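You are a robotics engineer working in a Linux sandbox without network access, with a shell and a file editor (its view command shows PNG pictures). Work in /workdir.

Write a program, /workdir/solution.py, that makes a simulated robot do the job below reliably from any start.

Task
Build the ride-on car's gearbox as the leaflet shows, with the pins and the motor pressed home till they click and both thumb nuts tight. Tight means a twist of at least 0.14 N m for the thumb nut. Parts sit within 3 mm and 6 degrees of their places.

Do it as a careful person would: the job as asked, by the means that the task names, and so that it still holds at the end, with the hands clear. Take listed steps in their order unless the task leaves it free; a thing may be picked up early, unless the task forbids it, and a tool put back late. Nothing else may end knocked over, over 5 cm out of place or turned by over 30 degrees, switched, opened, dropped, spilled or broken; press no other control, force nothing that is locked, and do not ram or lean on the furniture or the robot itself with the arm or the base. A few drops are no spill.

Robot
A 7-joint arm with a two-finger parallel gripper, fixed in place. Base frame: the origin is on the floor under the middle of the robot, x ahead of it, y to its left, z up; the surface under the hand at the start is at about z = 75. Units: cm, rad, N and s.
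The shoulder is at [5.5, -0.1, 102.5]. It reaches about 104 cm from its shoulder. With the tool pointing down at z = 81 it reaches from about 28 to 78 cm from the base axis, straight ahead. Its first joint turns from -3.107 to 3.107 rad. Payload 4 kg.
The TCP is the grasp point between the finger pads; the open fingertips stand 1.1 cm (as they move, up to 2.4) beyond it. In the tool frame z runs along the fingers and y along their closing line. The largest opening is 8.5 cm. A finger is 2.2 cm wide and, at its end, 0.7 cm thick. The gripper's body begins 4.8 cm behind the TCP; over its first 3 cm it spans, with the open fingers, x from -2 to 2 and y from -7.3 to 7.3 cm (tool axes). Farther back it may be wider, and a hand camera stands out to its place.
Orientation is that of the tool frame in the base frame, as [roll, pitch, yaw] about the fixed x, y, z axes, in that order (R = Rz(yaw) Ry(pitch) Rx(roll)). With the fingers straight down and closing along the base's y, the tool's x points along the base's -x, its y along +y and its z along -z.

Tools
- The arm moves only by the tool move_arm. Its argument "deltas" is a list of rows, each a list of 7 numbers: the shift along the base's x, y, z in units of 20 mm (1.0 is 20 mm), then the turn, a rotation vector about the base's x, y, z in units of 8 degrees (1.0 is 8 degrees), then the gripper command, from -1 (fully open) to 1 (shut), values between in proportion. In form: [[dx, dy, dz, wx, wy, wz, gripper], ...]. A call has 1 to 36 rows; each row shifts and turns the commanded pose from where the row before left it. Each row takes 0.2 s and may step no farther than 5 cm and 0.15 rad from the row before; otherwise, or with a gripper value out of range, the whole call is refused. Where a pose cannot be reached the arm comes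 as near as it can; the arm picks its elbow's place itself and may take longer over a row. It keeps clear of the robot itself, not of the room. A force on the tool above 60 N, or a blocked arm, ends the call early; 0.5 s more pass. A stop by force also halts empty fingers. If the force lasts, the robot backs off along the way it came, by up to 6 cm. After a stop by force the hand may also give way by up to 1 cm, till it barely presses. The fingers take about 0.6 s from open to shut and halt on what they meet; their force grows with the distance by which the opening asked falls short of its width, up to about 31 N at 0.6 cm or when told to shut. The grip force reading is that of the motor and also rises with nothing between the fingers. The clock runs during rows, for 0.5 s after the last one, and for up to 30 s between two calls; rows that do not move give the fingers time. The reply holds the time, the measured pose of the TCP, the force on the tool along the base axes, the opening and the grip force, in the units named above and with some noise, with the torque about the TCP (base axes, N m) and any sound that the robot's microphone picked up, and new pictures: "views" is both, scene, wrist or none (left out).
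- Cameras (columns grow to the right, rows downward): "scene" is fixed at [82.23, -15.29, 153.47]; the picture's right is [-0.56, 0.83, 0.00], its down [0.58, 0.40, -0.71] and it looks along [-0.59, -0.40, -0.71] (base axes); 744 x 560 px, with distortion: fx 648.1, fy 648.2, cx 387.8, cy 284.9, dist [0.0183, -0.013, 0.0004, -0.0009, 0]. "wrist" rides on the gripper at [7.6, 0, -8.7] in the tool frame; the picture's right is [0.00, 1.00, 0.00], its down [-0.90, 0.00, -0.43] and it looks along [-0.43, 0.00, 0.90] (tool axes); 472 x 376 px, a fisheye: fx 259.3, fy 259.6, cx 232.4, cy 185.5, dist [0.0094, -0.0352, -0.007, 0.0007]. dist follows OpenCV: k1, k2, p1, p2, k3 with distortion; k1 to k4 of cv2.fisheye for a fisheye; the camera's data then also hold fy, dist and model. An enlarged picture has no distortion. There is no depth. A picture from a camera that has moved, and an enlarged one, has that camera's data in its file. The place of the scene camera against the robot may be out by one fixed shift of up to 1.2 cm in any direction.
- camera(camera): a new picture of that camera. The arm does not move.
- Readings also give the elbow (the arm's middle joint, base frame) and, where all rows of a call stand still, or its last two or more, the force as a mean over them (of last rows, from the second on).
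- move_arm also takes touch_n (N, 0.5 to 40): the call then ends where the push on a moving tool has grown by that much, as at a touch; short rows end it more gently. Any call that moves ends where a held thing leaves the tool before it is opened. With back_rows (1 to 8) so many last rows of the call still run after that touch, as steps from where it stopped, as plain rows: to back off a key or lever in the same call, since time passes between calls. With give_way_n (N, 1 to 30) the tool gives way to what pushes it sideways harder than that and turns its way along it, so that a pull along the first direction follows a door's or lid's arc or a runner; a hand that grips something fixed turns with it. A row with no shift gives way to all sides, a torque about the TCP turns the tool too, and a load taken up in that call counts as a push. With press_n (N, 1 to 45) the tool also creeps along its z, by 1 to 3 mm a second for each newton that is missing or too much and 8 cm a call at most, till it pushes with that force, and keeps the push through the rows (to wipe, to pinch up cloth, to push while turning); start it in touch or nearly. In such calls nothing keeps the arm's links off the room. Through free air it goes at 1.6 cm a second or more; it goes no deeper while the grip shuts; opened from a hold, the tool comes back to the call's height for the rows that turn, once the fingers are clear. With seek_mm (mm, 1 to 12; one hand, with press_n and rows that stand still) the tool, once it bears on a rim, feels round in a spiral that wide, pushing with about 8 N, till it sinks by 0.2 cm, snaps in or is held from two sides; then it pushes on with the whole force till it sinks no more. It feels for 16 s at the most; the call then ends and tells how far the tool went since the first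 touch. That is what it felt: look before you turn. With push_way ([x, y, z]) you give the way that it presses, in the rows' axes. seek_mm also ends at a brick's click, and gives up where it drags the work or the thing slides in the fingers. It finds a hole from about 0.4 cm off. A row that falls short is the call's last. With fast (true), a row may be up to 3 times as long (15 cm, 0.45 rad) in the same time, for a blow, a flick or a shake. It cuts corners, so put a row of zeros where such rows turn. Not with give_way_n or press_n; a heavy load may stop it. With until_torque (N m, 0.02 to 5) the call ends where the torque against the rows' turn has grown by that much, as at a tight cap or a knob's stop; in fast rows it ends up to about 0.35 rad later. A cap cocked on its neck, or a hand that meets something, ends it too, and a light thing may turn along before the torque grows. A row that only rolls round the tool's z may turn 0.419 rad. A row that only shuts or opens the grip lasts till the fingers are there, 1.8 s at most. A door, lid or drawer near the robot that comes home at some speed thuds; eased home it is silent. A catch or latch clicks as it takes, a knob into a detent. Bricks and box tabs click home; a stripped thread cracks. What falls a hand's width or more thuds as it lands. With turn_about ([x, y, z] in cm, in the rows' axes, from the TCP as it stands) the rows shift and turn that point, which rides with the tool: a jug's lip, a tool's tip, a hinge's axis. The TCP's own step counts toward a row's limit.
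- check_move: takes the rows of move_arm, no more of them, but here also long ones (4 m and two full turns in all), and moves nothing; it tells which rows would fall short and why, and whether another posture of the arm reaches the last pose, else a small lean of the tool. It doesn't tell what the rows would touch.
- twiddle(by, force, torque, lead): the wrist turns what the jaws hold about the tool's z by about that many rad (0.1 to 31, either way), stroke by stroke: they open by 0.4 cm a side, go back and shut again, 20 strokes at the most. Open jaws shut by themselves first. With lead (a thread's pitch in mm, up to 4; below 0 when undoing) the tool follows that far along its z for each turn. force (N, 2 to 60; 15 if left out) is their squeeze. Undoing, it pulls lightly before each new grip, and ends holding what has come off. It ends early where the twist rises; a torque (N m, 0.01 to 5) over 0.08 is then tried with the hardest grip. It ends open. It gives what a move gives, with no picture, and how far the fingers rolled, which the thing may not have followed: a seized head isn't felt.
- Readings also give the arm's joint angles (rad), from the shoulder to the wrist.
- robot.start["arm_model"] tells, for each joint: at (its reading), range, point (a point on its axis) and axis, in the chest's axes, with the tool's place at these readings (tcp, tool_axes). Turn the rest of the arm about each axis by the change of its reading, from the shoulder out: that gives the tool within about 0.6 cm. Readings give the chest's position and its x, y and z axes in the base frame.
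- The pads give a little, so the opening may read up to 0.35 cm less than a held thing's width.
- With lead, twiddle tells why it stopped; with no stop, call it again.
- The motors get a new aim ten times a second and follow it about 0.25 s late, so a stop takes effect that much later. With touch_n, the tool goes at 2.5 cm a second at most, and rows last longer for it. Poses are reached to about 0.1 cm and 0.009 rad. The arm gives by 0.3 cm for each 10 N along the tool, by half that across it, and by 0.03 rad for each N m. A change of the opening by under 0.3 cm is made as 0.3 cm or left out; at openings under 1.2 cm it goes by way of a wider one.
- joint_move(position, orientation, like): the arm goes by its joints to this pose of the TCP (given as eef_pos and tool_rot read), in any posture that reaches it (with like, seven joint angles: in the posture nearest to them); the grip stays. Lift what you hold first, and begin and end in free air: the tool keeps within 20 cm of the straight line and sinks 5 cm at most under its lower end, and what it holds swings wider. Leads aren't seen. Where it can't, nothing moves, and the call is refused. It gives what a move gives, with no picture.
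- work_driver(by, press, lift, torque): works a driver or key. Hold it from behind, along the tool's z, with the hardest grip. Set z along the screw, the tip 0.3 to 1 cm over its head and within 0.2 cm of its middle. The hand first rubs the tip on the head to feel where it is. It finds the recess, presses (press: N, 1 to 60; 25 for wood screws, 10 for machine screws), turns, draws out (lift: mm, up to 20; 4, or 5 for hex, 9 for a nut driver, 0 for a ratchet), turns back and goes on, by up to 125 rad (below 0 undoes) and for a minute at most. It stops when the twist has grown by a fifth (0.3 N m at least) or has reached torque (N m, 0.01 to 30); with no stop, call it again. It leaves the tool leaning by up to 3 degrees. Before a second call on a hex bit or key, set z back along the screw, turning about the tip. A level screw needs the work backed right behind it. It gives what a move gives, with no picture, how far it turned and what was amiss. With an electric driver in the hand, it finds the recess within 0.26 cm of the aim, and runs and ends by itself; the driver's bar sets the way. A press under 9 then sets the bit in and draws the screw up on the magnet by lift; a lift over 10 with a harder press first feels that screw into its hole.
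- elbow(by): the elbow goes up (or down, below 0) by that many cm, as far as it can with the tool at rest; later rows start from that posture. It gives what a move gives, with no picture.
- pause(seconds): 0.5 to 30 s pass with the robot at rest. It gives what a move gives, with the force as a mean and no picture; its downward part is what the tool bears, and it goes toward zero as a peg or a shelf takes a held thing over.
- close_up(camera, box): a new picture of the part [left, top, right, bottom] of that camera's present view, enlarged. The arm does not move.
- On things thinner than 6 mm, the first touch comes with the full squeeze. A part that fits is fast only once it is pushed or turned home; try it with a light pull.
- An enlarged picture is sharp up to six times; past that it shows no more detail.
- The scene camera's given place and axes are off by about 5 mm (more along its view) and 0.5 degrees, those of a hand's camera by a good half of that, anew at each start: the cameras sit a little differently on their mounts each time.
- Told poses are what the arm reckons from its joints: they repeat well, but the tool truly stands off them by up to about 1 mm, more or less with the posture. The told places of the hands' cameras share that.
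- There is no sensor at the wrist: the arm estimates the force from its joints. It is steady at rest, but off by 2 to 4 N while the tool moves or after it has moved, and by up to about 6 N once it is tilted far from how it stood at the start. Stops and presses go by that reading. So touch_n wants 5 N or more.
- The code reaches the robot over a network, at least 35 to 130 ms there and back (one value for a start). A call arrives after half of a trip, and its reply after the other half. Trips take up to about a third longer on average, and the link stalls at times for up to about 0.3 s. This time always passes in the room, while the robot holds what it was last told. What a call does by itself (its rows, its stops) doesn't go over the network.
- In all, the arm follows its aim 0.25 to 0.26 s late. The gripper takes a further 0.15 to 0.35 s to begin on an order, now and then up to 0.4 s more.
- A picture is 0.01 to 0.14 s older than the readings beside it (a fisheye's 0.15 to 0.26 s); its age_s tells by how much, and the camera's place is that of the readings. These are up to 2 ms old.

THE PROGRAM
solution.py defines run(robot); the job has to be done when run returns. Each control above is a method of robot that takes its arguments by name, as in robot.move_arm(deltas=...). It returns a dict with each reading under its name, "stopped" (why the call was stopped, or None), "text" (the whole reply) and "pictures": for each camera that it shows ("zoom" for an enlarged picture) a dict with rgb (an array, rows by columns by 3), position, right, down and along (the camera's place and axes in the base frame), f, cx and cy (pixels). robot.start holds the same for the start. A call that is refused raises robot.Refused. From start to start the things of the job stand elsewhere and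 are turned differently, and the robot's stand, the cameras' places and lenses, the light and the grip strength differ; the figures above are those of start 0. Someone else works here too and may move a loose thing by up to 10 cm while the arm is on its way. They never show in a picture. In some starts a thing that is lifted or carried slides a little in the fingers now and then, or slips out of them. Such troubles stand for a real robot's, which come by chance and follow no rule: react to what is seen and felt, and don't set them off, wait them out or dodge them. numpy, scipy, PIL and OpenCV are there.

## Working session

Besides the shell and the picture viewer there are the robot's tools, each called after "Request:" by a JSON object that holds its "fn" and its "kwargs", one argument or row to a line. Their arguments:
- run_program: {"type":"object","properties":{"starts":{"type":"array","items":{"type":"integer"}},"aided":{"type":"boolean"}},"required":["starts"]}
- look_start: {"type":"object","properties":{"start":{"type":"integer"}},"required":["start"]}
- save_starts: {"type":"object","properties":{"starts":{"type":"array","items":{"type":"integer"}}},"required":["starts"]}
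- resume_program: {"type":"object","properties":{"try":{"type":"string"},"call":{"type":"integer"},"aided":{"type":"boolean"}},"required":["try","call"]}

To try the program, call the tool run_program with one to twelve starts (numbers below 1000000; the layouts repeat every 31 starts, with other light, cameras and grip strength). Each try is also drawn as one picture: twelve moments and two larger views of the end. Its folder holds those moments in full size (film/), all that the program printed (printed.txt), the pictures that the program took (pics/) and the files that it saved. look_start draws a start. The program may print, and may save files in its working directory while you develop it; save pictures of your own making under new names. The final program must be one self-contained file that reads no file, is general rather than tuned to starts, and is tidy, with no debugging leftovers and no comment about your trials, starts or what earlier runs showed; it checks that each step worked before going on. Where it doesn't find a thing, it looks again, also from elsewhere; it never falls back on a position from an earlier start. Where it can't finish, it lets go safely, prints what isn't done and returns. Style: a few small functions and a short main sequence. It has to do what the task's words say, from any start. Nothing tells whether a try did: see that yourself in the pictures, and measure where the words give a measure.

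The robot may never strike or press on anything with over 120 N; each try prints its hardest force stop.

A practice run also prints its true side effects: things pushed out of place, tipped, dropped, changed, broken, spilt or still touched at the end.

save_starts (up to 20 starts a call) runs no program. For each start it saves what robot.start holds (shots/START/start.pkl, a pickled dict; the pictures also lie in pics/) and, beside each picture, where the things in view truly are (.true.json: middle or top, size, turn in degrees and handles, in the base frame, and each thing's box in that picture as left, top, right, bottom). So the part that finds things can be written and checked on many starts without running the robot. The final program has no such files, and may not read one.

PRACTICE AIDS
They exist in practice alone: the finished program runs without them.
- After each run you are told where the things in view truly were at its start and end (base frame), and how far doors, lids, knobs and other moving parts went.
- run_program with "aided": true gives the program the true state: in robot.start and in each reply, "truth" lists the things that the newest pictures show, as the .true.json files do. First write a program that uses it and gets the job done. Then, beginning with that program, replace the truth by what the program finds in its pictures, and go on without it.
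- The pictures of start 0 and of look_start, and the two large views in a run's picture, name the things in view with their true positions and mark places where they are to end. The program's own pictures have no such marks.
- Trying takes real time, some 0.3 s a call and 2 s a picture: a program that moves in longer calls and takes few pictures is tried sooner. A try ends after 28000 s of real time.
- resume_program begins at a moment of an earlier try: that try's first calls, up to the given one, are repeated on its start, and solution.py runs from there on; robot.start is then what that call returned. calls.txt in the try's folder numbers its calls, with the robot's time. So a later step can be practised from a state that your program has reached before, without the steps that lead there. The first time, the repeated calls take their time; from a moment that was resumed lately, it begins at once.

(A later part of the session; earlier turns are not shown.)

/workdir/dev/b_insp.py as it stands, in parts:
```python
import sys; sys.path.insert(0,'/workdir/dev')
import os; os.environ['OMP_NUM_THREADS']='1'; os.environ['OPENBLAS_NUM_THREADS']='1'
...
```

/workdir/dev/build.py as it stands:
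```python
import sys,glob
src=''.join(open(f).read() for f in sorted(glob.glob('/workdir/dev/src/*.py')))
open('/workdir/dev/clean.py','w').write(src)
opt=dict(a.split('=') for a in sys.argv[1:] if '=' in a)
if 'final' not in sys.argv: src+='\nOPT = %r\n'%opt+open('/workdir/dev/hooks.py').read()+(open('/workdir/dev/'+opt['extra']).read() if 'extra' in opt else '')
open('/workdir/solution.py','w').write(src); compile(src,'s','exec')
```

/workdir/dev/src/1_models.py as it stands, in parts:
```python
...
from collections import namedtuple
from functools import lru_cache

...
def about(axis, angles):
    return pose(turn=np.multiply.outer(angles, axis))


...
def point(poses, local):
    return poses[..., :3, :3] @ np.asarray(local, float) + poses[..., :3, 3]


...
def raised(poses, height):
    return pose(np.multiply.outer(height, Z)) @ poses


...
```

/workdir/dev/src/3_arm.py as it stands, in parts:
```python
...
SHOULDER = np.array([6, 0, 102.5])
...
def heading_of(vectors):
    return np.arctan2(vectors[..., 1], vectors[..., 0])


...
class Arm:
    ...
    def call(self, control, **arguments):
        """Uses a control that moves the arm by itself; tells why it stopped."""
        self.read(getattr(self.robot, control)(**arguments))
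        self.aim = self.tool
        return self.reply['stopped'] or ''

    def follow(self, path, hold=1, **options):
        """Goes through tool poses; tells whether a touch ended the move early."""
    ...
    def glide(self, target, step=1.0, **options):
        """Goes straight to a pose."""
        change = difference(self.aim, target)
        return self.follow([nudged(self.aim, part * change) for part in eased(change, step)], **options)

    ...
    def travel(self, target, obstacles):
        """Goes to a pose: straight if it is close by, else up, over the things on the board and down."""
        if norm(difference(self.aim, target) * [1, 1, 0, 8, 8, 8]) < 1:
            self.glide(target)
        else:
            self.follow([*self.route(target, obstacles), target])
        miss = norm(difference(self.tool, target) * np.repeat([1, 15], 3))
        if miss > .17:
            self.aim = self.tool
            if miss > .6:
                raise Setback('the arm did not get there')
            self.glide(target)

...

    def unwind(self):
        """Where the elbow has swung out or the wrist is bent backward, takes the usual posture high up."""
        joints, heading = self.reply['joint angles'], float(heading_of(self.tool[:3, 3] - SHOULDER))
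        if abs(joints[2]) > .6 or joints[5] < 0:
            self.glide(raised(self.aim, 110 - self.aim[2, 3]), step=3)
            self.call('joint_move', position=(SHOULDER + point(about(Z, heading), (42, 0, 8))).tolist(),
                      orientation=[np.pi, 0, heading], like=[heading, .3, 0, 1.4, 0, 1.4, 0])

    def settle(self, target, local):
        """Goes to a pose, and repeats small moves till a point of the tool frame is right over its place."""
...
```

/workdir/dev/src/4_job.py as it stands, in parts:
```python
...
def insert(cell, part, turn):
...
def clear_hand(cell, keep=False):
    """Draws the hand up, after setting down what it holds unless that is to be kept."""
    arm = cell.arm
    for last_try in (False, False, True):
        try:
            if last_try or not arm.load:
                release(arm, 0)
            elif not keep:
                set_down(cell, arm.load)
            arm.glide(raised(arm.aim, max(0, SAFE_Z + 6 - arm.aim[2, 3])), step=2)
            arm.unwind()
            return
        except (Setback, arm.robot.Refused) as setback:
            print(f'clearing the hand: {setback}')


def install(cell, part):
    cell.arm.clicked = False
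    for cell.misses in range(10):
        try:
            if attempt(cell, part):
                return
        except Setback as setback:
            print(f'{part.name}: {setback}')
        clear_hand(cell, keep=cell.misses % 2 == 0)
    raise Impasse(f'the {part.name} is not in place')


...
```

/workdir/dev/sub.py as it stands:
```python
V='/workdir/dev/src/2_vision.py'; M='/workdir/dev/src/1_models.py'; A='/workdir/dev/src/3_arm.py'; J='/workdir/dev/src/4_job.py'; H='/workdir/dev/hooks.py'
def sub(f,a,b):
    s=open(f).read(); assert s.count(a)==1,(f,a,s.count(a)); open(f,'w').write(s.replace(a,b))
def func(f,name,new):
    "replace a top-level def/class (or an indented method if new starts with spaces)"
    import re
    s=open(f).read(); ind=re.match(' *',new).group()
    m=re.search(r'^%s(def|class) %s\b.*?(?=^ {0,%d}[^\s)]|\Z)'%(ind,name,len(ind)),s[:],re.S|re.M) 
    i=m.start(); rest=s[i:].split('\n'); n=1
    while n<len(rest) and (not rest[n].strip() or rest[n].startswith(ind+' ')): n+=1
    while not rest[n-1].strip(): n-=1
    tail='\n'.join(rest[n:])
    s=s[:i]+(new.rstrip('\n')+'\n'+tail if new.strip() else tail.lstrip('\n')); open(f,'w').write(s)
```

```bash
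cd /workdir/dev; cat > /tmp/ed.py <<'EOF'
import sys; sys.path.insert(0,'/workdir/dev')
from sub import *
func(A,'unwind','''    def unwind(self):
        """Takes the usual posture high over the bench, to undo a wrist that is bent backward."""
        heading = float(heading_of(self.tool[:3, 3] - SHOULDER))
        self.glide(raised(self.aim, 110 - self.aim[2, 3]), step=3)
        self.aim = self.tool
        with suppress(self.robot.Refused):
            self.call('joint_move', position=(SHOULDER + point(about(Z, heading), (42, 0, 8))).tolist(),
                      orientation=[np.pi, 0, heading], like=[heading, .3, 0, 1.4, 0, 1.4, 0])
''')
sub(M,"from functools","from contextlib import suppress\nfrom functools")
sub(A,'''        else:
            self.follow([*self.route''','''        else:
            if self.reply['joint angles'][5] < 0:
                self.unwind()
            self.follow([*self.route''')
sub(J,'''            arm.unwind()
            return
        except (Setback, arm.robot.Refused) as setback:''','''            return
        except Setback as setback:''')
EOF
python3 /tmp/ed.py; head -5 ../runs/024_start50/raw.txt | cut -c1-200; sed -n 300,303p ../runs/024_start50/raw.txt | cut -c1-200; cat b_insp.py | head -30; cat b_mot.py; (OMP_NUM_THREADS=1 timeout 500 python3 b_surv.py)
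```

```text
     2 #1 elbow 0 [45.96, -2.36, 107.03] F [0.8, -1.2, 2.7] w 8.53 q [2.4, -0.3, 2.3, 1.6, 0.2, 1.4, 3.0] ['out of reach, approached as far as the arm can: row 1']
    12 #3 move_arm 36 [54.31, -18.01, 97.99] F [1.3, -1.2, 2.1] w 8.53 q [2.4, -0.4, 2.6, 1.6, 0.3, 1.0, -0.1] []
    13 #4 move_arm 6 [54.41, -18.19, 97.85] F [0.2, -1.6, 1.6] w 8.53 q [2.3, -0.5, 2.6, 1.6, 0.3, 1.0, -0.2] []
       dev [0.0, 0.01, -0.04] [0.1, 0.0, -0.1]
    19 #6 move_arm 24 [59.64, -17.01, 90.77] F [0.1, -2.0, 4.2] w 8.53 q [2.5, -0.8, 2.6, 1.3, 0.4, 1.2, -1.9] []
   448 #227 move_arm 1 [59.47, -20.36, 86.73] F [-1.1, -0.4, 4.3] w 1.2 q [2.2, -1.2, 1.8, 1.3, 1.1, 1.5, 1.0] []
       dev [-0.07, 0.01, -0.1] [0.0, -0.4, 0.1]
   449 #228 move_arm 1 [59.46, -20.38, 86.74] F [-1.2, -0.5, 4.3] w 1.2 q [2.2, -1.2, 1.8, 1.3, 1.1, 1.5, 1.0] []
       dev [-0.11, 0.0, -0.09] [0.0, -0.4, 0.2]
import sys; sys.path.insert(0,'/workdir/dev')
import os; os.environ['OMP_NUM_THREADS']='1'; os.environ['OPENBLAS_NUM_THREADS']='1'
from off import *
from multiprocessing import Pool
cv2.setNumThreads(1)
RUNS=[os.path.basename(d) for d in sorted(glob.glob('/workdir/runs/018_*'))]
def setup(r,name):
    D=load(r,'data'); c=cell_of(D['state']); d=D['parts'][name]; V={k:[view(r,i,c) for i in d[k]] for k in 'ABCS'}
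    return c,c.B[name],d['truth'],V
def pickv(V,spec): 
    out=[]
    for s in spec.split(','): out+= V[s[0]][int(s[1]):int(s[1])+1] if len(s)>1 else V[s]
    return out
def job(a):
    r,name,spec=a; c,p,t,V=setup(r,name); views=pickv(V,spec); t0=time.time()
    spot=np.array(t['centre'])+np.random.default_rng(len(name)+len(r)).normal(0,.4,3)
    q=[views,[]]; clean.look=lambda *a,**k: q.pop(0); clean.views_round=lambda *a,**k: views; c.arm.zoom=lambda *a: []
    p.pose=pose(spot-p.shape.centre); ok=inspect(c,p)
    return r[9:],name,ok,agreement(views,p,c.world),p.centre-t['centre'],np.degrees(tilt(p.pose)),t['tilt'],time.time()-t0,p.pose
if __name__=='__main__':
    spec=sys.argv[1]; pat=sys.argv[2] if len(sys.argv)>2 else ''
    jobs=[(r,n,spec) for r in RUNS for n in load(r,'data')['parts'] if pat in n]
    R=Pool(2).map(job,jobs,1); pickle.dump(R,open('/tmp/insp.pkl','wb'))
    for n in sorted({x[1].rstrip(' 12') for x in R}):
        X=[x for x in R if x[1].startswith(n)]; good=[x for x in X if abs(x[5]-x[6])<4 and norm(x[4])<.3 and x[2]]
        E=np.array([x[4] for x in good]) if good else np.zeros((1,3))
        print('%-12s %d/%d score min %.2f med %.2f  err mean %s sd %s tilt rms %.1f  %.1fs'%(n,len(good),len(X),min(x[3] for x in X),np.median([x[3] for x in X]),rd(E.mean(0)),rd(E.std(0)),np.sqrt(np.mean([(x[5]-x[6])**2 for x in good])),np.mean([x[7] for x in X])))
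        for x in X:
            if not any(x is g for g in good): print('     BAD',x[0],x[1],x[2],'%.2f'%x[3],rd(x[4]),'tilt %.0f/%s'%x[5:7])
from b_insp import *
def job(r):
    D=load(r,'data'); c=cell_of(D['state']); views=[view(r,i,c) for i in D['overview']]; out=[]
    for pin, hole in zip(c.pins, RACK): pin.pose = c.board.pose @ pose((*hole, 0))
    for x in pickle.load(open('/tmp/insp.pkl','rb')):
        if x[0]==r[9:] and x[1] not in('motor','pin 1'): c.B[x[1]].pose=x[8]
    p=c.B['motor']; t=time.time(); n=[]; T=np.array(D['parts']['motor']['truth']['centre'])
    def cnt(*a,**k): s=examine(*a,**k); n.append((s,norm(p.centre-T),rd(point(inv(c.case.pose),p.centre),0),round(np.degrees(tilt(p.pose))))); return s
    clean.examine=cnt
    p.pose=survey(c,views,p)[0]
    print(r[9:],'%.1f'%(99 if p.pose is None else norm(p.centre-T)),len(n),'%.0fs'%(time.time()-t),*['%s%.2f%s%d'%('*'*int(e<1.5),s,str(w).replace('.0','').replace(' ',''),tl) for s,e,w,tl in n[1::2][:5]],flush=True)
if __name__=='__main__': Pool(2).map(job,RUNS,1)
0 0.1/1/2s 0.3/1/2s 0.2/1/4s 0.2/1/2s 0.0/1/2s 0.4/1/2s 0.7/1/1s 0.2/1/5s [1.5]
13 0.0/1/2s 0.1/1/2s 0.2/1/2s 0.1/1/2s 0.2/1/2s 0.4/2/4s 0.3/1/2s 0.1/2/10s [1.25, 0.47]
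11 0.1/1/2s 0.2/1/2s 0.1/1/2s 0.4/1/2s 0.0/1/2s 0.3/1/2s 0.4/1/2s 0.9/5/41s [1.36, 0.86, 0.79, 0.6]
15 0.1/1/2s 0.2/1/2s 0.2/1/2s 0.1/1/2s 0.2/1/2s 0.4/2/4s 0.5/1/2s 0.1/1/5s [1.57]
2 0.1/1/2s 0.3/1/2s 0.3/1/2s 0.2/1/2s 0.1/1/2s 0.2/1/2s 0.3/1/2s 0.1/1/6s [1.56]
3 0.5/1/2s 0.4/1/2s 0.1/1/5s 0.4/1/2s 0.1/1/2s 0.2/1/2s 0.3/1/2s 0.2/2/12s [1.19, 0.76]
19 0.2/1/2s 0.2/1/2s 0.2/1/4s 0.3/1/2s 0.3/1/2s 0.7/1/2s 0.6/1/2s 0.3/9/137s [0.81, 0.78, 0.72, 0.65]
5 0.2/1/2s 0.2/1/2s 0.2/1/2s 0.4/1/2s 0.3/1/2s 0.3/1/2s 0.4/1/3s BAD(motor 21)/9/100s [0.78, 0.78, 0.77, 0.53]
6 0.1/1/2s 0.1/1/2s 0.2/1/2s 0.4/1/2s 0.6/1/2s 0.3/1/2s 0.5/1/2s 0.1/2/14s [1.43, 0.42]
8 0.1/1/2s 0.3/1/2s 0.4/1/2s 0.5/1/2s 0.1/1/2s 0.2/1/2s 0.1/1/2s 0.1/1/5s [1.24]
7 0.2/1/2s 0.1/1/2s 0.2/1/2s 0.2/1/2s 0.1/1/2s 0.3/1/2s 0.3/1/2s 0.1/1/5s [1.33]
9 0.1/1/2s 0.3/1/2s 0.1/1/2s 0.4/1/2s 0.2/1/2s 0.4/1/1s 0.1/1/2s 0.1/1/5s [1.24]
```

```bash
cd /workdir; python3 dev/build.py clock=4000 real=3600; python3 -m pyflakes dev/clean.py 2>&1 | head
```

```text
python3.13: No module named pyflakes
```

Request:
{"fn": "run_program", "kwargs": {
  "starts": [20,21,22,23,24,25,26,27,28,29,30]
}}

```text
start 20: the program ran to its end; ended at 1572 s after 591 calls; force stops 0; side effects: none; picture: runs/026_start20/film.png
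truly, at the start (base frame, cm): output gear middle [32.5, -41.9, 77.2], turned -131.0 degrees; blue gear middle [56.7, -16.4, 77.7], turned -24.0 degrees; orange gear middle [44.4, -55.0, 76.4], turned 66.0 degrees; green gear middle [43.0, -26.7, 77.6], turned -94.0 degrees; gearbox cover middle [84.8, -9.3, 78.8], turned 36.0 degrees; steel pin middle [76.0, -0.8, 79.0], turned -135.0 degrees; steel pin middle [73.6, -3.2, 79.0], turned -135.0 degrees; steel pin middle [71.2, -5.6, 79.0], turned -135.0 degrees; steel pin middle [68.8, -8.0, 79.0], turned -135.0 degrees; thumb nut middle [69.2, 0.1, 77.0], turned -68.0 degrees; thumb nut middle [73.5, -8.7, 77.0], turned -121.0 degrees; drive motor middle [61.5, -42.8, 79.7], turned 41.0 degrees; gearbox case middle [61.8, -23.7, 79.9], turned -135.0 degrees; gearbox job board middle [61.9, -23.7, 77.1], turned -135.0 degrees; toy gearbox leaflet middle [69.7, -54.7, 88.3], turned -136.0 degrees
truly, at the end (base frame, cm): gearbox cover middle [61.8, -23.8, 81.0], turned -135.0 degrees; thumb nut middle [62.3, -27.6, 82.9], turned -130.0 degrees; thumb nut middle [60.7, -20.4, 82.9], turned -164.0 degrees; drive motor middle [57.1, -28.5, 83.8], turned 28.0 degrees; gearbox case middle [61.8, -23.8, 79.9], turned -135.0 degrees; gearbox job board middle [61.9, -23.7, 77.1], turned -135.0 degrees; toy gearbox leaflet middle [69.7, -54.7, 88.3], turned -136.0 degrees; test button middle [86.3, -33.9, 77.0], slid to -0.0 (shut 0.0, open 0.3); battery tester middle [89.1, -36.8, 76.5], turned -135.0 degrees; screwdriver middle [92.3, -19.7, 75.8], turned -115.0 degrees
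truly, parts that move: test button slides from 0 (shut) to 3 (open) mm: -0 at the start, -0 to -0 on the way, -0 at the end
pin 1: it slipped out of the fingers
pin 1: the fingers met something
orange gear: it slipped out of the fingers

start 21: the program crashed; ended at 1324 s after 238 calls; force stops 0; side effects: none; picture: runs/026_start21/film.png
truly, at the start (base frame, cm): output gear middle [49.1, -52.3, 77.4], turned -152.0 degrees; blue gear middle [44.2, -38.8, 77.7], turned -52.0 degrees; orange gear middle [26.1, -45.2, 76.4], turned 42.0 degrees; green gear middle [55.5, -43.3, 77.6], turned 151.0 degrees; gearbox cover middle [83.3, -16.9, 79.0], turned -81.0 degrees; steel pin middle [72.5, -4.3, 79.0], turned -135.0 degrees; steel pin middle [70.1, -6.7, 79.0], turned -135.0 degrees; steel pin middle [67.7, -9.1, 79.0], turned -135.0 degrees; steel pin middle [65.3, -11.5, 79.0], turned -135.0 degrees; thumb nut middle [50.9, -24.3, 77.0], turned -49.0 degrees; thumb nut middle [46.7, -19.2, 77.0], turned 53.0 degrees; drive motor middle [35.7, -28.8, 78.3], turned 149.0 degrees; gearbox case middle [58.3, -27.3, 79.9], turned -135.0 degrees; gearbox job board middle [58.3, -27.2, 77.1], turned -135.0 degrees
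truly, at the end (base frame, cm): output gear middle [49.1, -52.3, 77.4], turned -152.0 degrees; blue gear middle [44.2, -38.8, 77.7], turned -52.0 degrees; orange gear middle [26.1, -45.2, 76.4], turned 42.0 degrees; green gear middle [55.5, -43.3, 77.6], turned 151.0 degrees; gearbox cover middle [83.3, -16.9, 79.0], turned -81.0 degrees; steel pin middle [72.5, -4.3, 79.0], turned -135.0 degrees; steel pin middle [70.1, -6.7, 79.0], turned -135.0 degrees; steel pin middle [67.7, -9.1, 79.0], turned -135.0 degrees; steel pin middle [65.3, -11.5, 79.0], turned -135.0 degrees; thumb nut middle [50.9, -24.3, 77.0], turned -49.0 degrees; thumb nut middle [46.7, -19.2, 77.0], turned 53.0 degrees; drive motor middle [35.7, -28.8, 78.3], turned 149.0 degrees; gearbox case middle [58.3, -27.3, 79.9], turned -135.0 degrees; gearbox job board middle [58.3, -27.2, 77.1], turned -135.0 degrees; toy gearbox leaflet middle [65.8, -58.7, 88.3], turned -135.0 degrees; test button middle [82.7, -37.5, 77.0], slid to -0.0 (shut 0.0, open 0.3)
truly, parts that move: test button slides from 0 (shut) to 3 (open) mm: -0 at the start, -0 to -0 on the way, -0 at the end
 longer there
Traceback (most recent call last):
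  File "solution.py", line 1692, in run
    try: _run(Rec(robot))
         ~~~~^^^^^^^^^^^^
  File "solution.py", line 1554, in run
    install(cell, cell.to_do[0])
    ~~~~~~~^^^^^^^^^^^^^^^^^^^^^
  File "solution.py", line 1676, in install
    _install(cell, part)
    ~~~~~~~~^^^^^^^^^^^^
  File "solution.py", line 1528, in install
    if attempt(cell, part):
       ~~~~~~~^^^^^^^^^^^^
  File "solution.py", line 1651, in g
    try: r = f(*a, **k)
             ~^^^^^^^^^
  File "solution.py", line 1490, in attempt
    if not find(cell, part):
           ~~~~^^^^^^^^^^^^
  File "solution.py", line 1147, in find
    if part.pose is not None and inspect(cell, part):
                                 ~~~~~~~^^^^^^^^^^^^
  File "solution.py", line 1651, in g
    try: r = f(*a, **k)
             ~^^^^^^^^^
  File "solution.py", line 1114, in inspect
    for view in look(cell, spot, 21 + size / 2, size + 2.5, sides, slant=slant)]
                ~~~~^^^^^^^^^^^^^^^^^^^^^^^^^^^^^^^^^^^^^^^^^^^^^^^^^^^^^^^^^^^
  File "solution.py", line 942, in look
    cell.go(station)
    ~~~~~~~^^^^^^^^^
  File "solution.py", line 895, in go
    self.arm.travel(target, self.obstacles())
    ~~~~~~~~~~~~~~~^^^^^^^^^^^^^^^^^^^^^^^^^^
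  File "solution.py", line 788, in travel
    self.follow([*self.route(target, obstacles), target])
    ~~~~~~~~~~~^^^^^^^^^^^^^^^^^^^^^^^^^^^^^^^^^^^^^^^^^^
  File "solution.py", line 1617, in follow
    r = _follow(self, path, hold, **k); print('       dev', rd(difference(self.aim, self.tool)[:3]), rd(np.degrees(difference(self.aim, self.tool)[3:]), 1), file=DEV['raw'], flush=True); return r
  File "solution.py", line 752, in follow
    self.read(self.robot.move_arm(deltas=np.array(rows).tolist(), **options))
              ~~~~~~~~~~~~~~~~~~~^^^^^^^^^^^^^^^^^^^^^^^^^^^^^^^^^^^^^^^^^^^
  File "solution.py", line 1574, in f
    if DEV['cell'] and (DEV['cell'].arm.reply['clock'] > float(OPT.get('clock', 2800)) or time.time() - DEV['t0'] > float(OPT.get('real', 4800))): raise SystemError('dev cap')
                                                                                                                                                   ^^^^^^^^^^^^^^^^^^^^^^^^^^^^
SystemError: dev cap

start 22: the program ran to its end; ended at 1260 s after 512 calls; force stops 0; side effects: none; picture: runs/026_start22/film.png
truly, at the start (base frame, cm): output gear middle [34.5, -43.8, 77.4], turned 124.0 degrees; blue gear middle [11.2, -36.3, 76.4], turned 170.0 degrees; orange gear middle [56.6, -20.8, 77.7], turned 48.0 degrees; green gear middle [25.3, -41.7, 77.6], turned 96.0 degrees; gearbox cover middle [66.2, -7.4, 78.8], turned 45.0 degrees; steel pin middle [58.3, 2.8, 79.0], turned -135.0 degrees; steel pin middle [55.9, 0.4, 79.0], turned -135.0 degrees; steel pin middle [53.5, -2.0, 79.0], turned -135.0 degrees; steel pin middle [51.1, -4.5, 79.0], turned -135.0 degrees; thumb nut middle [61.6, 12.2, 75.6], turned 61.0 degrees; thumb nut middle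 [38.8, -9.8, 77.0], turned 176.0 degrees; drive motor middle [27.1, -32.9, 79.7], turned -78.0 degrees; gearbox case middle [44.1, -20.2, 79.9], turned -135.0 degrees; gearbox job board middle [44.2, -20.2, 77.1], turned -135.0 degrees; toy gearbox leaflet middle [50.2, -51.6, 88.3], turned -134.0 degrees; test button middle [68.6, -30.4, 77.0], slid to -0.0 (shut 0.0, open 0.3)
truly, at the end (base frame, cm): gearbox cover middle [44.1, -20.2, 81.0], turned -135.0 degrees; thumb nut middle [43.0, -16.9, 82.9], turned -40.0 degrees; thumb nut middle [44.6, -24.1, 82.9], turned 120.0 degrees; drive motor middle [39.4, -25.0, 83.8], turned -78.0 degrees; gearbox case middle [44.1, -20.2, 79.9], turned -135.0 degrees; gearbox job board middle [44.2, -20.2, 77.1], turned -135.0 degrees; toy gearbox leaflet middle [50.2, -51.6, 88.3], turned -134.0 degrees; test button middle [68.6, -30.4, 77.0], slid to -0.0 (shut 0.0, open 0.3); tester spring middle [72.2, -30.4, 77.5], slid to -0.0 (shut 0.0, open 0.3); battery tester middle [71.4, -33.2, 76.5], turned -135.0 degrees; tester needle middle [73.6, -34.1, 76.9], turned to 0.0 degrees (shut 0.0, open 85.0); screwdriver middle [74.7, -16.2, 75.8], turned -115.0 degrees
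truly, parts that move: test button slides from 0 (shut) to 3 (open) mm: -0 at the start, -0 to -0 on the way, -0 at the end; tester spring slides from 0 (shut) to 3 (open) mm: -0 at the start, -0 to -0 on the way, -0 at the end; tester needle turns from 0 (shut) to 85 (open) degrees: 0 at the start, 0 to 0 on the way, 0 at the end

start 23: the program ran to its end; ended at 1632 s after 615 calls; force stops 0; side effects: none; picture: runs/026_start23/film.png
truly, at the start (base frame, cm): output gear middle [38.2, -44.0, 77.4], turned -66.0 degrees; blue gear middle [61.2, -17.1, 77.7], turned 134.0 degrees; orange gear middle [30.7, -56.9, 76.4], turned -144.0 degrees; green gear middle [21.7, -43.5, 77.6], turned 136.0 degrees; gearbox cover middle [74.3, -12.8, 78.8], turned 131.0 degrees; steel pin middle [65.4, -4.3, 79.0], turned -135.0 degrees; steel pin middle [63.0, -6.7, 79.0], turned -135.0 degrees; steel pin middle [60.6, -9.1, 79.0], turned -135.0 degrees; steel pin middle [58.2, -11.5, 79.0], turned -135.0 degrees; thumb nut middle [59.5, -36.4, 77.0], turned -71.0 degrees; thumb nut middle [70.8, 1.9, 75.6], turned -46.0 degrees; drive motor middle [51.4, -44.9, 79.7], turned -14.0 degrees; gearbox case middle [51.2, -27.3, 79.9], turned -135.0 degrees; gearbox job board middle [51.3, -27.2, 77.1], turned -135.0 degrees
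truly, at the end (base frame, cm): gearbox cover middle [51.2, -27.3, 81.0], turned -135.0 degrees; thumb nut middle [50.1, -24.0, 82.9], turned -100.0 degrees; thumb nut middle [51.7, -31.2, 82.9], turned 151.0 degrees; drive motor middle [46.5, -32.1, 83.8], turned 13.0 degrees; gearbox case middle [51.2, -27.3, 79.9], turned -135.0 degrees; gearbox job board middle [51.3, -27.2, 77.1], turned -135.0 degrees; toy gearbox leaflet middle [58.7, -58.7, 88.3], turned -135.0 degrees; test button middle [75.7, -37.5, 77.0], slid to -0.0 (shut 0.0, open 0.3); tester spring middle [79.3, -37.5, 77.5], slid to -0.0 (shut 0.0, open 0.3); battery tester middle [78.5, -40.3, 76.5], turned -135.0 degrees; screwdriver middle [81.7, -23.2, 75.8], turned -115.0 degrees
truly, parts that move: test button slides from 0 (shut) to 3 (open) mm: -0 at the start, -0 to -0 on the way, -0 at the end; tester spring slides from 0 (shut) to 3 (open) mm: -0 at the start, -0 to -0 on the way, -0 at the end
orange gear: the fingers missed it
orange gear: the fingers missed it
thumb nut 2: it slipped out of the fingers

start 24: the program ran to its end; ended at 1221 s after 478 calls; force stops 0; side effects: none; picture: runs/026_start24/film.png
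truly, at the start (base frame, cm): output gear middle [49.6, 6.2, 77.4], turned 16.0 degrees; blue gear middle [67.6, 6.8, 76.4], turned -29.0 degrees; orange gear middle [55.5, 19.8, 77.7], turned 27.0 degrees; green gear middle [60.6, 27.5, 77.6], turned 179.0 degrees; gearbox cover middle [34.1, 48.7, 78.8], turned 59.0 degrees; steel pin middle [18.4, 44.2, 79.0], turned -45.0 degrees; steel pin middle [20.8, 41.8, 79.0], turned -45.0 degrees; steel pin middle [23.2, 39.4, 79.0], turned -45.0 degrees; steel pin middle [25.7, 37.0, 79.0], turned -45.0 degrees; thumb nut middle [29.7, 58.4, 77.0], turned 151.0 degrees; thumb nut middle [33.2, 20.3, 77.0], turned -105.0 degrees; drive motor middle [71.7, 19.1, 79.7], turned 87.0 degrees; gearbox case middle [41.4, 30.0, 79.9], turned -45.0 degrees; gearbox job board middle [41.4, 30.1, 77.1], turned -45.0 degrees; test button middle [51.6, 54.5, 77.0], slid to -0.0 (shut 0.0, open 0.3); toy gearbox leaflet middle [74.0, 38.5, 88.3], turned -44.0 degrees
truly, at the end (base frame, cm): green gear middle [44.8, 27.3, 80.7], turned -61.0 degrees; gearbox cover middle [41.4, 30.1, 81.0], turned -45.0 degrees; thumb nut middle [38.1, 28.9, 82.9], turned 109.0 degrees; thumb nut middle [45.3, 30.5, 82.9], turned -119.0 degrees; drive motor middle [46.2, 25.4, 83.8], turned 103.0 degrees; gearbox case middle [41.4, 30.0, 79.9], turned -45.0 degrees; gearbox job board middle [41.4, 30.1, 77.1], turned -45.0 degrees; toy gearbox leaflet middle [74.0, 38.5, 88.3], turned -44.0 degrees; test button middle [51.6, 54.5, 77.0], slid to -0.0 (shut 0.0, open 0.3); tester spring middle [51.6, 58.1, 77.5], slid to -0.0 (shut 0.0, open 0.3); battery tester middle [54.4, 57.3, 76.5], turned -45.0 degrees; tester needle middle [55.3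, 59.4, 76.9], turned to 0.0 degrees (shut 0.0, open 85.0); screwdriver middle [37.4, 60.5, 75.8], turned -25.0 degrees
truly, parts that move: test button slides from 0 (shut) to 3 (open) mm: -0 at the start, -0 to -0 on the way, -0 at the end; tester spring slides from 0 (shut) to 3 (open) mm: -0 at the start, -0 to -0 on the way, -0 at the end; charger switch slides from 0 (shut) to 14 (open) mm: 0 at the start, 0 to 0 on the way, 0 at the end; tester needle turns from 0 (shut) to 85 (open) degrees: 0 at the start, 0 to 0 on the way, 0 at the end

start 25: the program ran to its end; ended at 1430 s after 536 calls; force stops 0; side effects: none; picture: runs/026_start25/film.png
truly, at the start (base frame, cm): output gear middle [-1.9, -53.5, 77.1], turned 106.0 degrees; blue gear middle [-1.0, -30.0, 76.4], turned -99.0 degrees; orange gear middle [18.1, -56.6, 77.7], turned 73.0 degrees; green gear middle [8.2, -58.5, 77.6], turned 175.0 degrees; gearbox cover middle [54.1, -57.2, 79.0], turned 157.0 degrees; steel pin middle [58.2, -39.3, 79.0], turned 180.0 degrees; steel pin middle [54.8, -39.3, 79.0], turned 180.0 degrees; steel pin middle [51.4, -39.3, 79.0], turned 180.0 degrees; steel pin middle [48.0, -39.3, 79.0], turned 180.0 degrees; thumb nut middle [51.4, -42.9, 77.0], turned 85.0 degrees; thumb nut middle [55.1, -44.3, 77.0], turned 8.0 degrees; drive motor middle [31.7, -62.3, 77.6], turned 40.0 degrees; gearbox case middle [31.9, -45.5, 79.9], turned 180.0 degrees; gearbox job board middle [32.0, -45.5, 77.1], turned 180.0 degrees
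truly, at the end (base frame, cm): green gear middle [27.6, -46.0, 80.7], turned -68.0 degrees; gearbox cover middle [31.9, -45.5, 81.0], turned 180.0 degrees; thumb nut middle [29.5, -48.6, 82.9], turned 85.0 degrees; thumb nut middle [33.5, -42.4, 82.9], turned -38.0 degrees; drive motor middle [25.2, -45.6, 83.8], turned -30.0 degrees; gearbox case middle [31.9, -45.5, 79.9], turned -180.0 degrees; gearbox job board middle [32.0, -45.5, 77.1], turned 180.0 degrees; test button middle [42.0, -70.0, 77.0], slid to -0.0 (shut 0.0, open 0.3); toy gearbox leaflet middle [14.9, -73.3, 88.3], turned 179.0 degrees; battery tester middle [42.0, -74.0, 76.5], turned 180.0 degrees; screwdriver middle [56.3, -64.3, 75.8], turned -160.0 degrees
truly, parts that move: test button slides from 0 (shut) to 3 (open) mm: -0 at the start, -0 to -0 on the way, -0 at the end; tester spring slides from 0 (shut) to 3 (open) mm: -0 at the start, -0 to -0 on the way, -0 at the end; charger switch slides from 0 (shut) to 14 (open) mm: 0 at the start, 0 to 0 on the way, 0 at the end

start 26: the program ran to its end; ended at 1545 s after 764 calls; force stops 0; side effects: none; picture: runs/026_start26/film.png
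truly, at the start (base frame, cm): output gear middle [20.2, -41.1, 77.3], turned 43.0 degrees; blue gear middle [26.7, -68.1, 77.7], turned -51.0 degrees; orange gear middle [-4.9, -56.1, 77.7], turned 82.0 degrees; green gear middle [4.5, -55.0, 77.6], turned -49.0 degrees; gearbox cover middle [48.3, -65.7, 78.8], turned 59.0 degrees; steel pin middle [53.2, -49.3, 79.0], turned 180.0 degrees; steel pin middle [49.8, -49.3, 79.0], turned 180.0 degrees; steel pin middle [46.4, -49.3, 79.0], turned 180.0 degrees; steel pin middle [43.0, -49.3, 79.0], turned 180.0 degrees; thumb nut middle [58.4, -51.3, 77.0], turned -165.0 degrees; thumb nut middle [59.8, -43.9, 77.0], turned 92.0 degrees; drive motor middle [40.7, -40.7, 78.3], turned -35.0 degrees; gearbox case middle [26.9, -55.5, 79.9], turned 180.0 degrees; gearbox job board middle [27.0, -55.5, 77.1], turned 180.0 degrees
truly, at the end (base frame, cm): gearbox cover middle [26.9, -55.5, 81.0], turned -180.0 degrees; thumb nut middle [28.5, -52.4, 82.9], turned 117.0 degrees; thumb nut middle [24.5, -58.6, 82.9], turned 15.0 degrees; drive motor middle [20.2, -55.6, 83.8], turned -91.0 degrees; gearbox case middle [26.9, -55.5, 79.9], turned -180.0 degrees; gearbox job board middle [27.0, -55.5, 77.1], turned 180.0 degrees; toy gearbox leaflet middle [10.2, -84.1, 88.3], turned 179.0 degrees; test button middle [37.0, -80.0, 77.0], slid to -0.0 (shut 0.0, open 0.3); battery tester middle [37.0, -84.0, 76.5], turned 180.0 degrees; screwdriver middle [51.3, -74.3, 75.8], turned -160.0 degrees
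truly, parts that move: test button slides from 0 (shut) to 3 (open) mm: -0 at the start, -0 to -0 on the way, -0 at the end; tester spring slides from 0 (shut) to 3 (open) mm: -0 at the start, -0 to -0 on the way, -0 at the end
output gear: it does not go in
output gear: the arm did not get there

start 27: the program ran to its end; ended at 1379 s after 568 calls; force stops 0; side effects: none; picture: runs/026_start27/film.png
truly, at the start (base frame, cm): output gear middle [38.7, -46.8, 77.4], turned 143.0 degrees; blue gear middle [54.6, -44.7, 77.7], turned -146.0 degrees; orange gear middle [49.9, -18.6, 77.7], turned -103.0 degrees; green gear middle [44.3, -23.5, 77.6], turned 50.0 degrees; gearbox cover middle [78.6, -15.5, 78.8], turned -118.0 degrees; steel pin middle [72.5, -4.3, 79.0], turned -135.0 degrees; steel pin middle [70.1, -6.7, 79.0], turned -135.0 degrees; steel pin middle [67.7, -9.1, 79.0], turned -135.0 degrees; steel pin middle [65.3, -11.5, 79.0], turned -135.0 degrees; thumb nut middle [68.3, -1.6, 77.0], turned 66.0 degrees; thumb nut middle [77.9, 1.9, 75.6], turned 82.0 degrees; drive motor middle [45.0, -58.5, 79.7], turned 103.0 degrees; gearbox case middle [58.3, -27.3, 79.9], turned -135.0 degrees; gearbox job board middle [58.3, -27.2, 77.1], turned -135.0 degrees
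truly, at the end (base frame, cm): gearbox cover middle [58.3, -27.3, 81.0], turned -135.0 degrees; thumb nut middle [58.8, -31.2, 82.9], turned 20.0 degrees; thumb nut middle [57.2, -24.0, 82.9], turned -22.0 degrees; drive motor middle [53.6, -32.1, 83.8], turned 118.0 degrees; gearbox case middle [58.3, -27.3, 79.9], turned -135.0 degrees; gearbox job board middle [58.3, -27.2, 77.1], turned -135.0 degrees; toy gearbox leaflet middle [64.1, -59.0, 88.3], turned -134.0 degrees; test button middle [82.7, -37.5, 77.0], slid to -0.0 (shut 0.0, open 0.3); battery tester middle [85.6, -40.3, 76.5], turned -135.0 degrees; screwdriver middle [88.8, -23.3, 75.8], turned -115.0 degrees
truly, parts that move: test button slides from 0 (shut) to 3 (open) mm: -0 at the start, -0 to -0 on the way, -0 at the end
pin 4: it does not stand in its seat

start 28: the program crashed; ended at 1574 s after 237 calls; force stops 0; side effects: none; picture: runs/026_start28/film.png
truly, at the start (base frame, cm): output gear middle [2.3, -65.9, 77.4], turned 157.0 degrees; blue gear middle [31.6, -42.2, 77.7], turned -98.0 degrees; orange gear middle [14.5, -46.6, 77.7], turned 17.0 degrees; green gear middle [7.2, -41.7, 77.6], turned 143.0 degrees; gearbox cover middle [48.4, -67.4, 79.0], turned 161.0 degrees; steel pin middle [48.2, -49.3, 79.0], turned 180.0 degrees; steel pin middle [44.8, -49.3, 79.0], turned 180.0 degrees; steel pin middle [41.4, -49.3, 79.0], turned 180.0 degrees; steel pin middle [38.0, -49.3, 79.0], turned 180.0 degrees; thumb nut middle [33.9, -61.9, 77.0], turned 101.0 degrees; thumb nut middle [18.2, -64.3, 77.0], turned -160.0 degrees; drive motor middle [36.2, -55.2, 79.7], turned 8.0 degrees; gearbox case middle [21.9, -55.5, 79.9], turned 180.0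 degrees; gearbox job board middle [22.0, -55.5, 77.1], turned 180.0 degrees; toy gearbox leaflet middle [4.7, -82.1, 88.3], turned -179.0 degrees
truly, at the end (base frame, cm): output gear middle [2.3, -65.9, 77.4], turned 157.0 degrees; blue gear middle [31.6, -42.2, 77.7], turned -98.0 degrees; orange gear middle [14.5, -46.6, 77.7], turned 17.0 degrees; green gear middle [7.2, -41.7, 77.6], turned 143.0 degrees; gearbox cover middle [48.4, -67.4, 79.0], turned 161.0 degrees; steel pin middle [48.2, -49.3, 79.0], turned 180.0 degrees; steel pin middle [44.8, -49.3, 79.0], turned 180.0 degrees; steel pin middle [41.4, -49.3, 79.0], turned 180.0 degrees; steel pin middle [38.0, -49.3, 79.0], turned 180.0 degrees; thumb nut middle [33.9, -61.9, 77.0], turned 101.0 degrees; thumb nut middle [18.2, -64.3, 77.0], turned -160.0 degrees; drive motor middle [36.2, -55.2, 79.7], turned 8.0 degrees; gearbox case middle [21.9, -55.5, 79.9], turned 180.0 degrees; gearbox job board middle [22.0, -55.5, 77.1], turned 180.0 degrees; toy gearbox leaflet middle [4.7, -82.1, 88.3], turned -179.0 degrees; test button middle [32.0, -80.0, 77.0], slid to -0.0 (shut 0.0, open 0.3)
truly, parts that move: test button slides from 0 (shut) to 3 (open) mm: -0 at the start, -0 to -0 on the way, -0 at the end; tester spring slides from 0 (shut) to 3 (open) mm: -0 at the start, -0 to -0 on the way, -0 at the end; charger switch slides from 0 (shut) to 14 (open) mm: 0 at the start, 0 to 0 on the way, 0 at the end
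Traceback (most recent call last):
  File "solution.py", line 1692, in run
    try: _run(Rec(robot))
         ~~~~^^^^^^^^^^^^
  File "solution.py", line 1554, in run
    install(cell, cell.to_do[0])
    ~~~~~~~^^^^^^^^^^^^^^^^^^^^^
  File "solution.py", line 1676, in install
    _install(cell, part)
    ~~~~~~~~^^^^^^^^^^^^
  File "solution.py", line 1528, in install
    if attempt(cell, part):
       ~~~~~~~^^^^^^^^^^^^
  File "solution.py", line 1651, in g
    try: r = f(*a, **k)
             ~^^^^^^^^^
  File "solution.py", line 1490, in attempt
    if not find(cell, part):
           ~~~~^^^^^^^^^^^^
  File "solution.py", line 1146, in find
    for part.pose in whereabouts(cell, part):
                     ~~~~~~~~~~~^^^^^^^^^^^^
  File "solution.py", line 1139, in whereabouts
    shown = look(cell, tile, 30, 11, sides=(-8, 8), slant=.1) if close else facing(views, tile)
            ~~~~^^^^^^^^^^^^^^^^^^^^^^^^^^^^^^^^^^^^^^^^^^^^^
  File "solution.py", line 943, in look
    views += cell.arm.zoom('wrist', target, half)
             ~~~~~~~~~~~~~^^^^^^^^^^^^^^^^^^^^^^^
  File "solution.py", line 1609, in zoom
    vs = _zoom(self, name, target, half)
  File "solution.py", line 847, in zoom
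    picture = self.robot.close_up(camera=name, box=np.r_[low, high].astype(int).tolist())['pictures']['zoom']
              ~~~~~~~~~~~~~~~~~~~^^^^^^^^^^^^^^^^^^^^^^^^^^^^^^^^^^^^^^^^^^^^^^^^^^^^^^^^
  File "solution.py", line 1574, in f
    if DEV['cell'] and (DEV['cell'].arm.reply['clock'] > float(OPT.get('clock', 2800)) or time.time() - DEV['t0'] > float(OPT.get('real', 4800))): raise SystemError('dev cap')
                                                                                                                                                   ^^^^^^^^^^^^^^^^^^^^^^^^^^^^
SystemError: dev cap

start 29: the program ran to its end; ended at 1336 s after 530 calls; force stops 0; side effects: none; picture: runs/026_start29/film.png
truly, at the start (base frame, cm): output gear middle [39.9, -53.5, 77.4], turned 59.0 degrees; blue gear middle [33.7, -30.4, 77.7], turned 143.0 degrees; orange gear middle [45.0, -18.4, 77.7], turned 134.0 degrees; green gear middle [58.7, -38.6, 77.6], turned 164.0 degrees; gearbox cover middle [79.2, -16.4, 79.0], turned 89.0 degrees; steel pin middle [65.4, -4.3, 79.0], turned -135.0 degrees; steel pin middle [63.0, -6.7, 79.0], turned -135.0 degrees; steel pin middle [60.6, -9.1, 79.0], turned -135.0 degrees; steel pin middle [58.2, -11.5, 79.0], turned -135.0 degrees; thumb nut middle [61.8, -18.8, 77.0], turned 39.0 degrees; thumb nut middle [62.4, 0.3, 77.0], turned 95.0 degrees; drive motor middle [28.4, -44.7, 79.7], turned -91.0 degrees
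truly, at the end (base frame, cm): gearbox cover middle [51.2, -27.3, 81.0], turned -134.0 degrees; thumb nut middle [50.1, -24.0, 82.9], turned -69.0 degrees; thumb nut middle [51.7, -31.2, 82.9], turned 49.0 degrees; drive motor middle [46.5, -32.1, 83.8], turned -75.0 degrees; gearbox case middle [51.2, -27.3, 79.9], turned -135.0 degrees; gearbox job board middle [51.3, -27.2, 77.1], turned -135.0 degrees; toy gearbox leaflet middle [58.7, -58.7, 88.3], turned -135.0 degrees; test button middle [75.7, -37.5, 77.0], slid to -0.0 (shut 0.0, open 0.3); tester spring middle [79.3, -37.5, 77.5], slid to -0.0 (shut 0.0, open 0.3); battery tester middle [78.5, -40.3, 76.5], turned -135.0 degrees; screwdriver middle [81.7, -23.2, 75.8], turned -115.0 degrees
truly, parts that move: test button slides from 0 (shut) to 3 (open) mm: -0 at the start, -0 to -0 on the way, -0 at the end; tester spring slides from 0 (shut) to 3 (open) mm: -0 at the start, -0 to -0 on the way, -0 at the end; charger switch slides from 0 (shut) to 14 (open) mm: 0 at the start, 0 to 0 on the way, 0 at the end; front charger spring slides from 0 (shut) to 3 (open) mm: -0 at the start, -0 to -0 on the way, -0 at the end

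start 30: the program ran to its end; ended at 1241 s after 500 calls; force stops 0; side effects: none; picture: runs/026_start30/film.png
truly, at the start (base frame, cm): output gear middle [33.9, -38.5, 76.8], turned -153.0 degrees; blue gear middle [45.0, -24.1, 77.7], turned 173.0 degrees; orange gear middle [22.3, -23.3, 77.7], turned 8.0 degrees; green gear middle [30.7, -14.7, 77.6], turned -106.0 degrees; gearbox cover middle [83.2, -0.7, 79.0], turned 26.0 degrees; steel pin middle [68.9, 13.4, 79.0], turned -135.0 degrees; steel pin middle [66.5, 11.0, 79.0], turned -135.0 degrees; steel pin middle [64.1, 8.6, 79.0], turned -135.0 degrees; steel pin middle [61.7, 6.2, 79.0], turned -135.0 degrees; thumb nut middle [58.5, 5.1, 77.0], turned 12.0 degrees; thumb nut middle [56.9, 14.4, 75.6], turned -127.0 degrees; drive motor middle [48.4, -34.0, 79.7], turned -147.0 degrees; toy gearbox leaflet middle [60.8, -42.0, 88.3], turned -134.0 degrees; gearbox case middle [54.7, -9.6, 79.9], turned -135.0 degrees; gearbox job board middle [54.8, -9.5, 77.1], turned -135.0 degrees
truly, at the end (base frame, cm): gearbox cover middle [54.8, -9.6, 81.0], turned -135.0 degrees; thumb nut middle [53.6, -6.3, 82.9], turned -85.0 degrees; thumb nut middle [55.2, -13.5, 82.9], turned -157.0 degrees; drive motor middle [50.1, -14.4, 83.8], turned -148.0 degrees; gearbox case middle [54.7, -9.6, 79.9], turned -135.0 degrees; gearbox job board middle [54.8, -9.5, 77.1], turned -135.0 degrees; toy gearbox leaflet middle [60.8, -42.0, 88.3], turned -134.0 degrees; test button middle [79.2, -19.8, 77.0], slid to -0.0 (shut 0.0, open 0.3); battery tester middle [82.0, -22.6, 76.5], turned -135.0 degrees; screwdriver middle [85.3, -5.6, 75.8], turned -115.0 degrees
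truly, parts that move: test button slides from 0 (shut) to 3 (open) mm: -0 at the start, -0 to -0 on the way, -0 at the end; tester spring slides from 0 (shut) to 3 (open) mm: -0 at the start, -0 to -0 on the way, -0 at the end; charger switch slides from 0 (shut) to 14 (open) mm: 0 at the start, 0 to 0 on the way, 0 at the end
```

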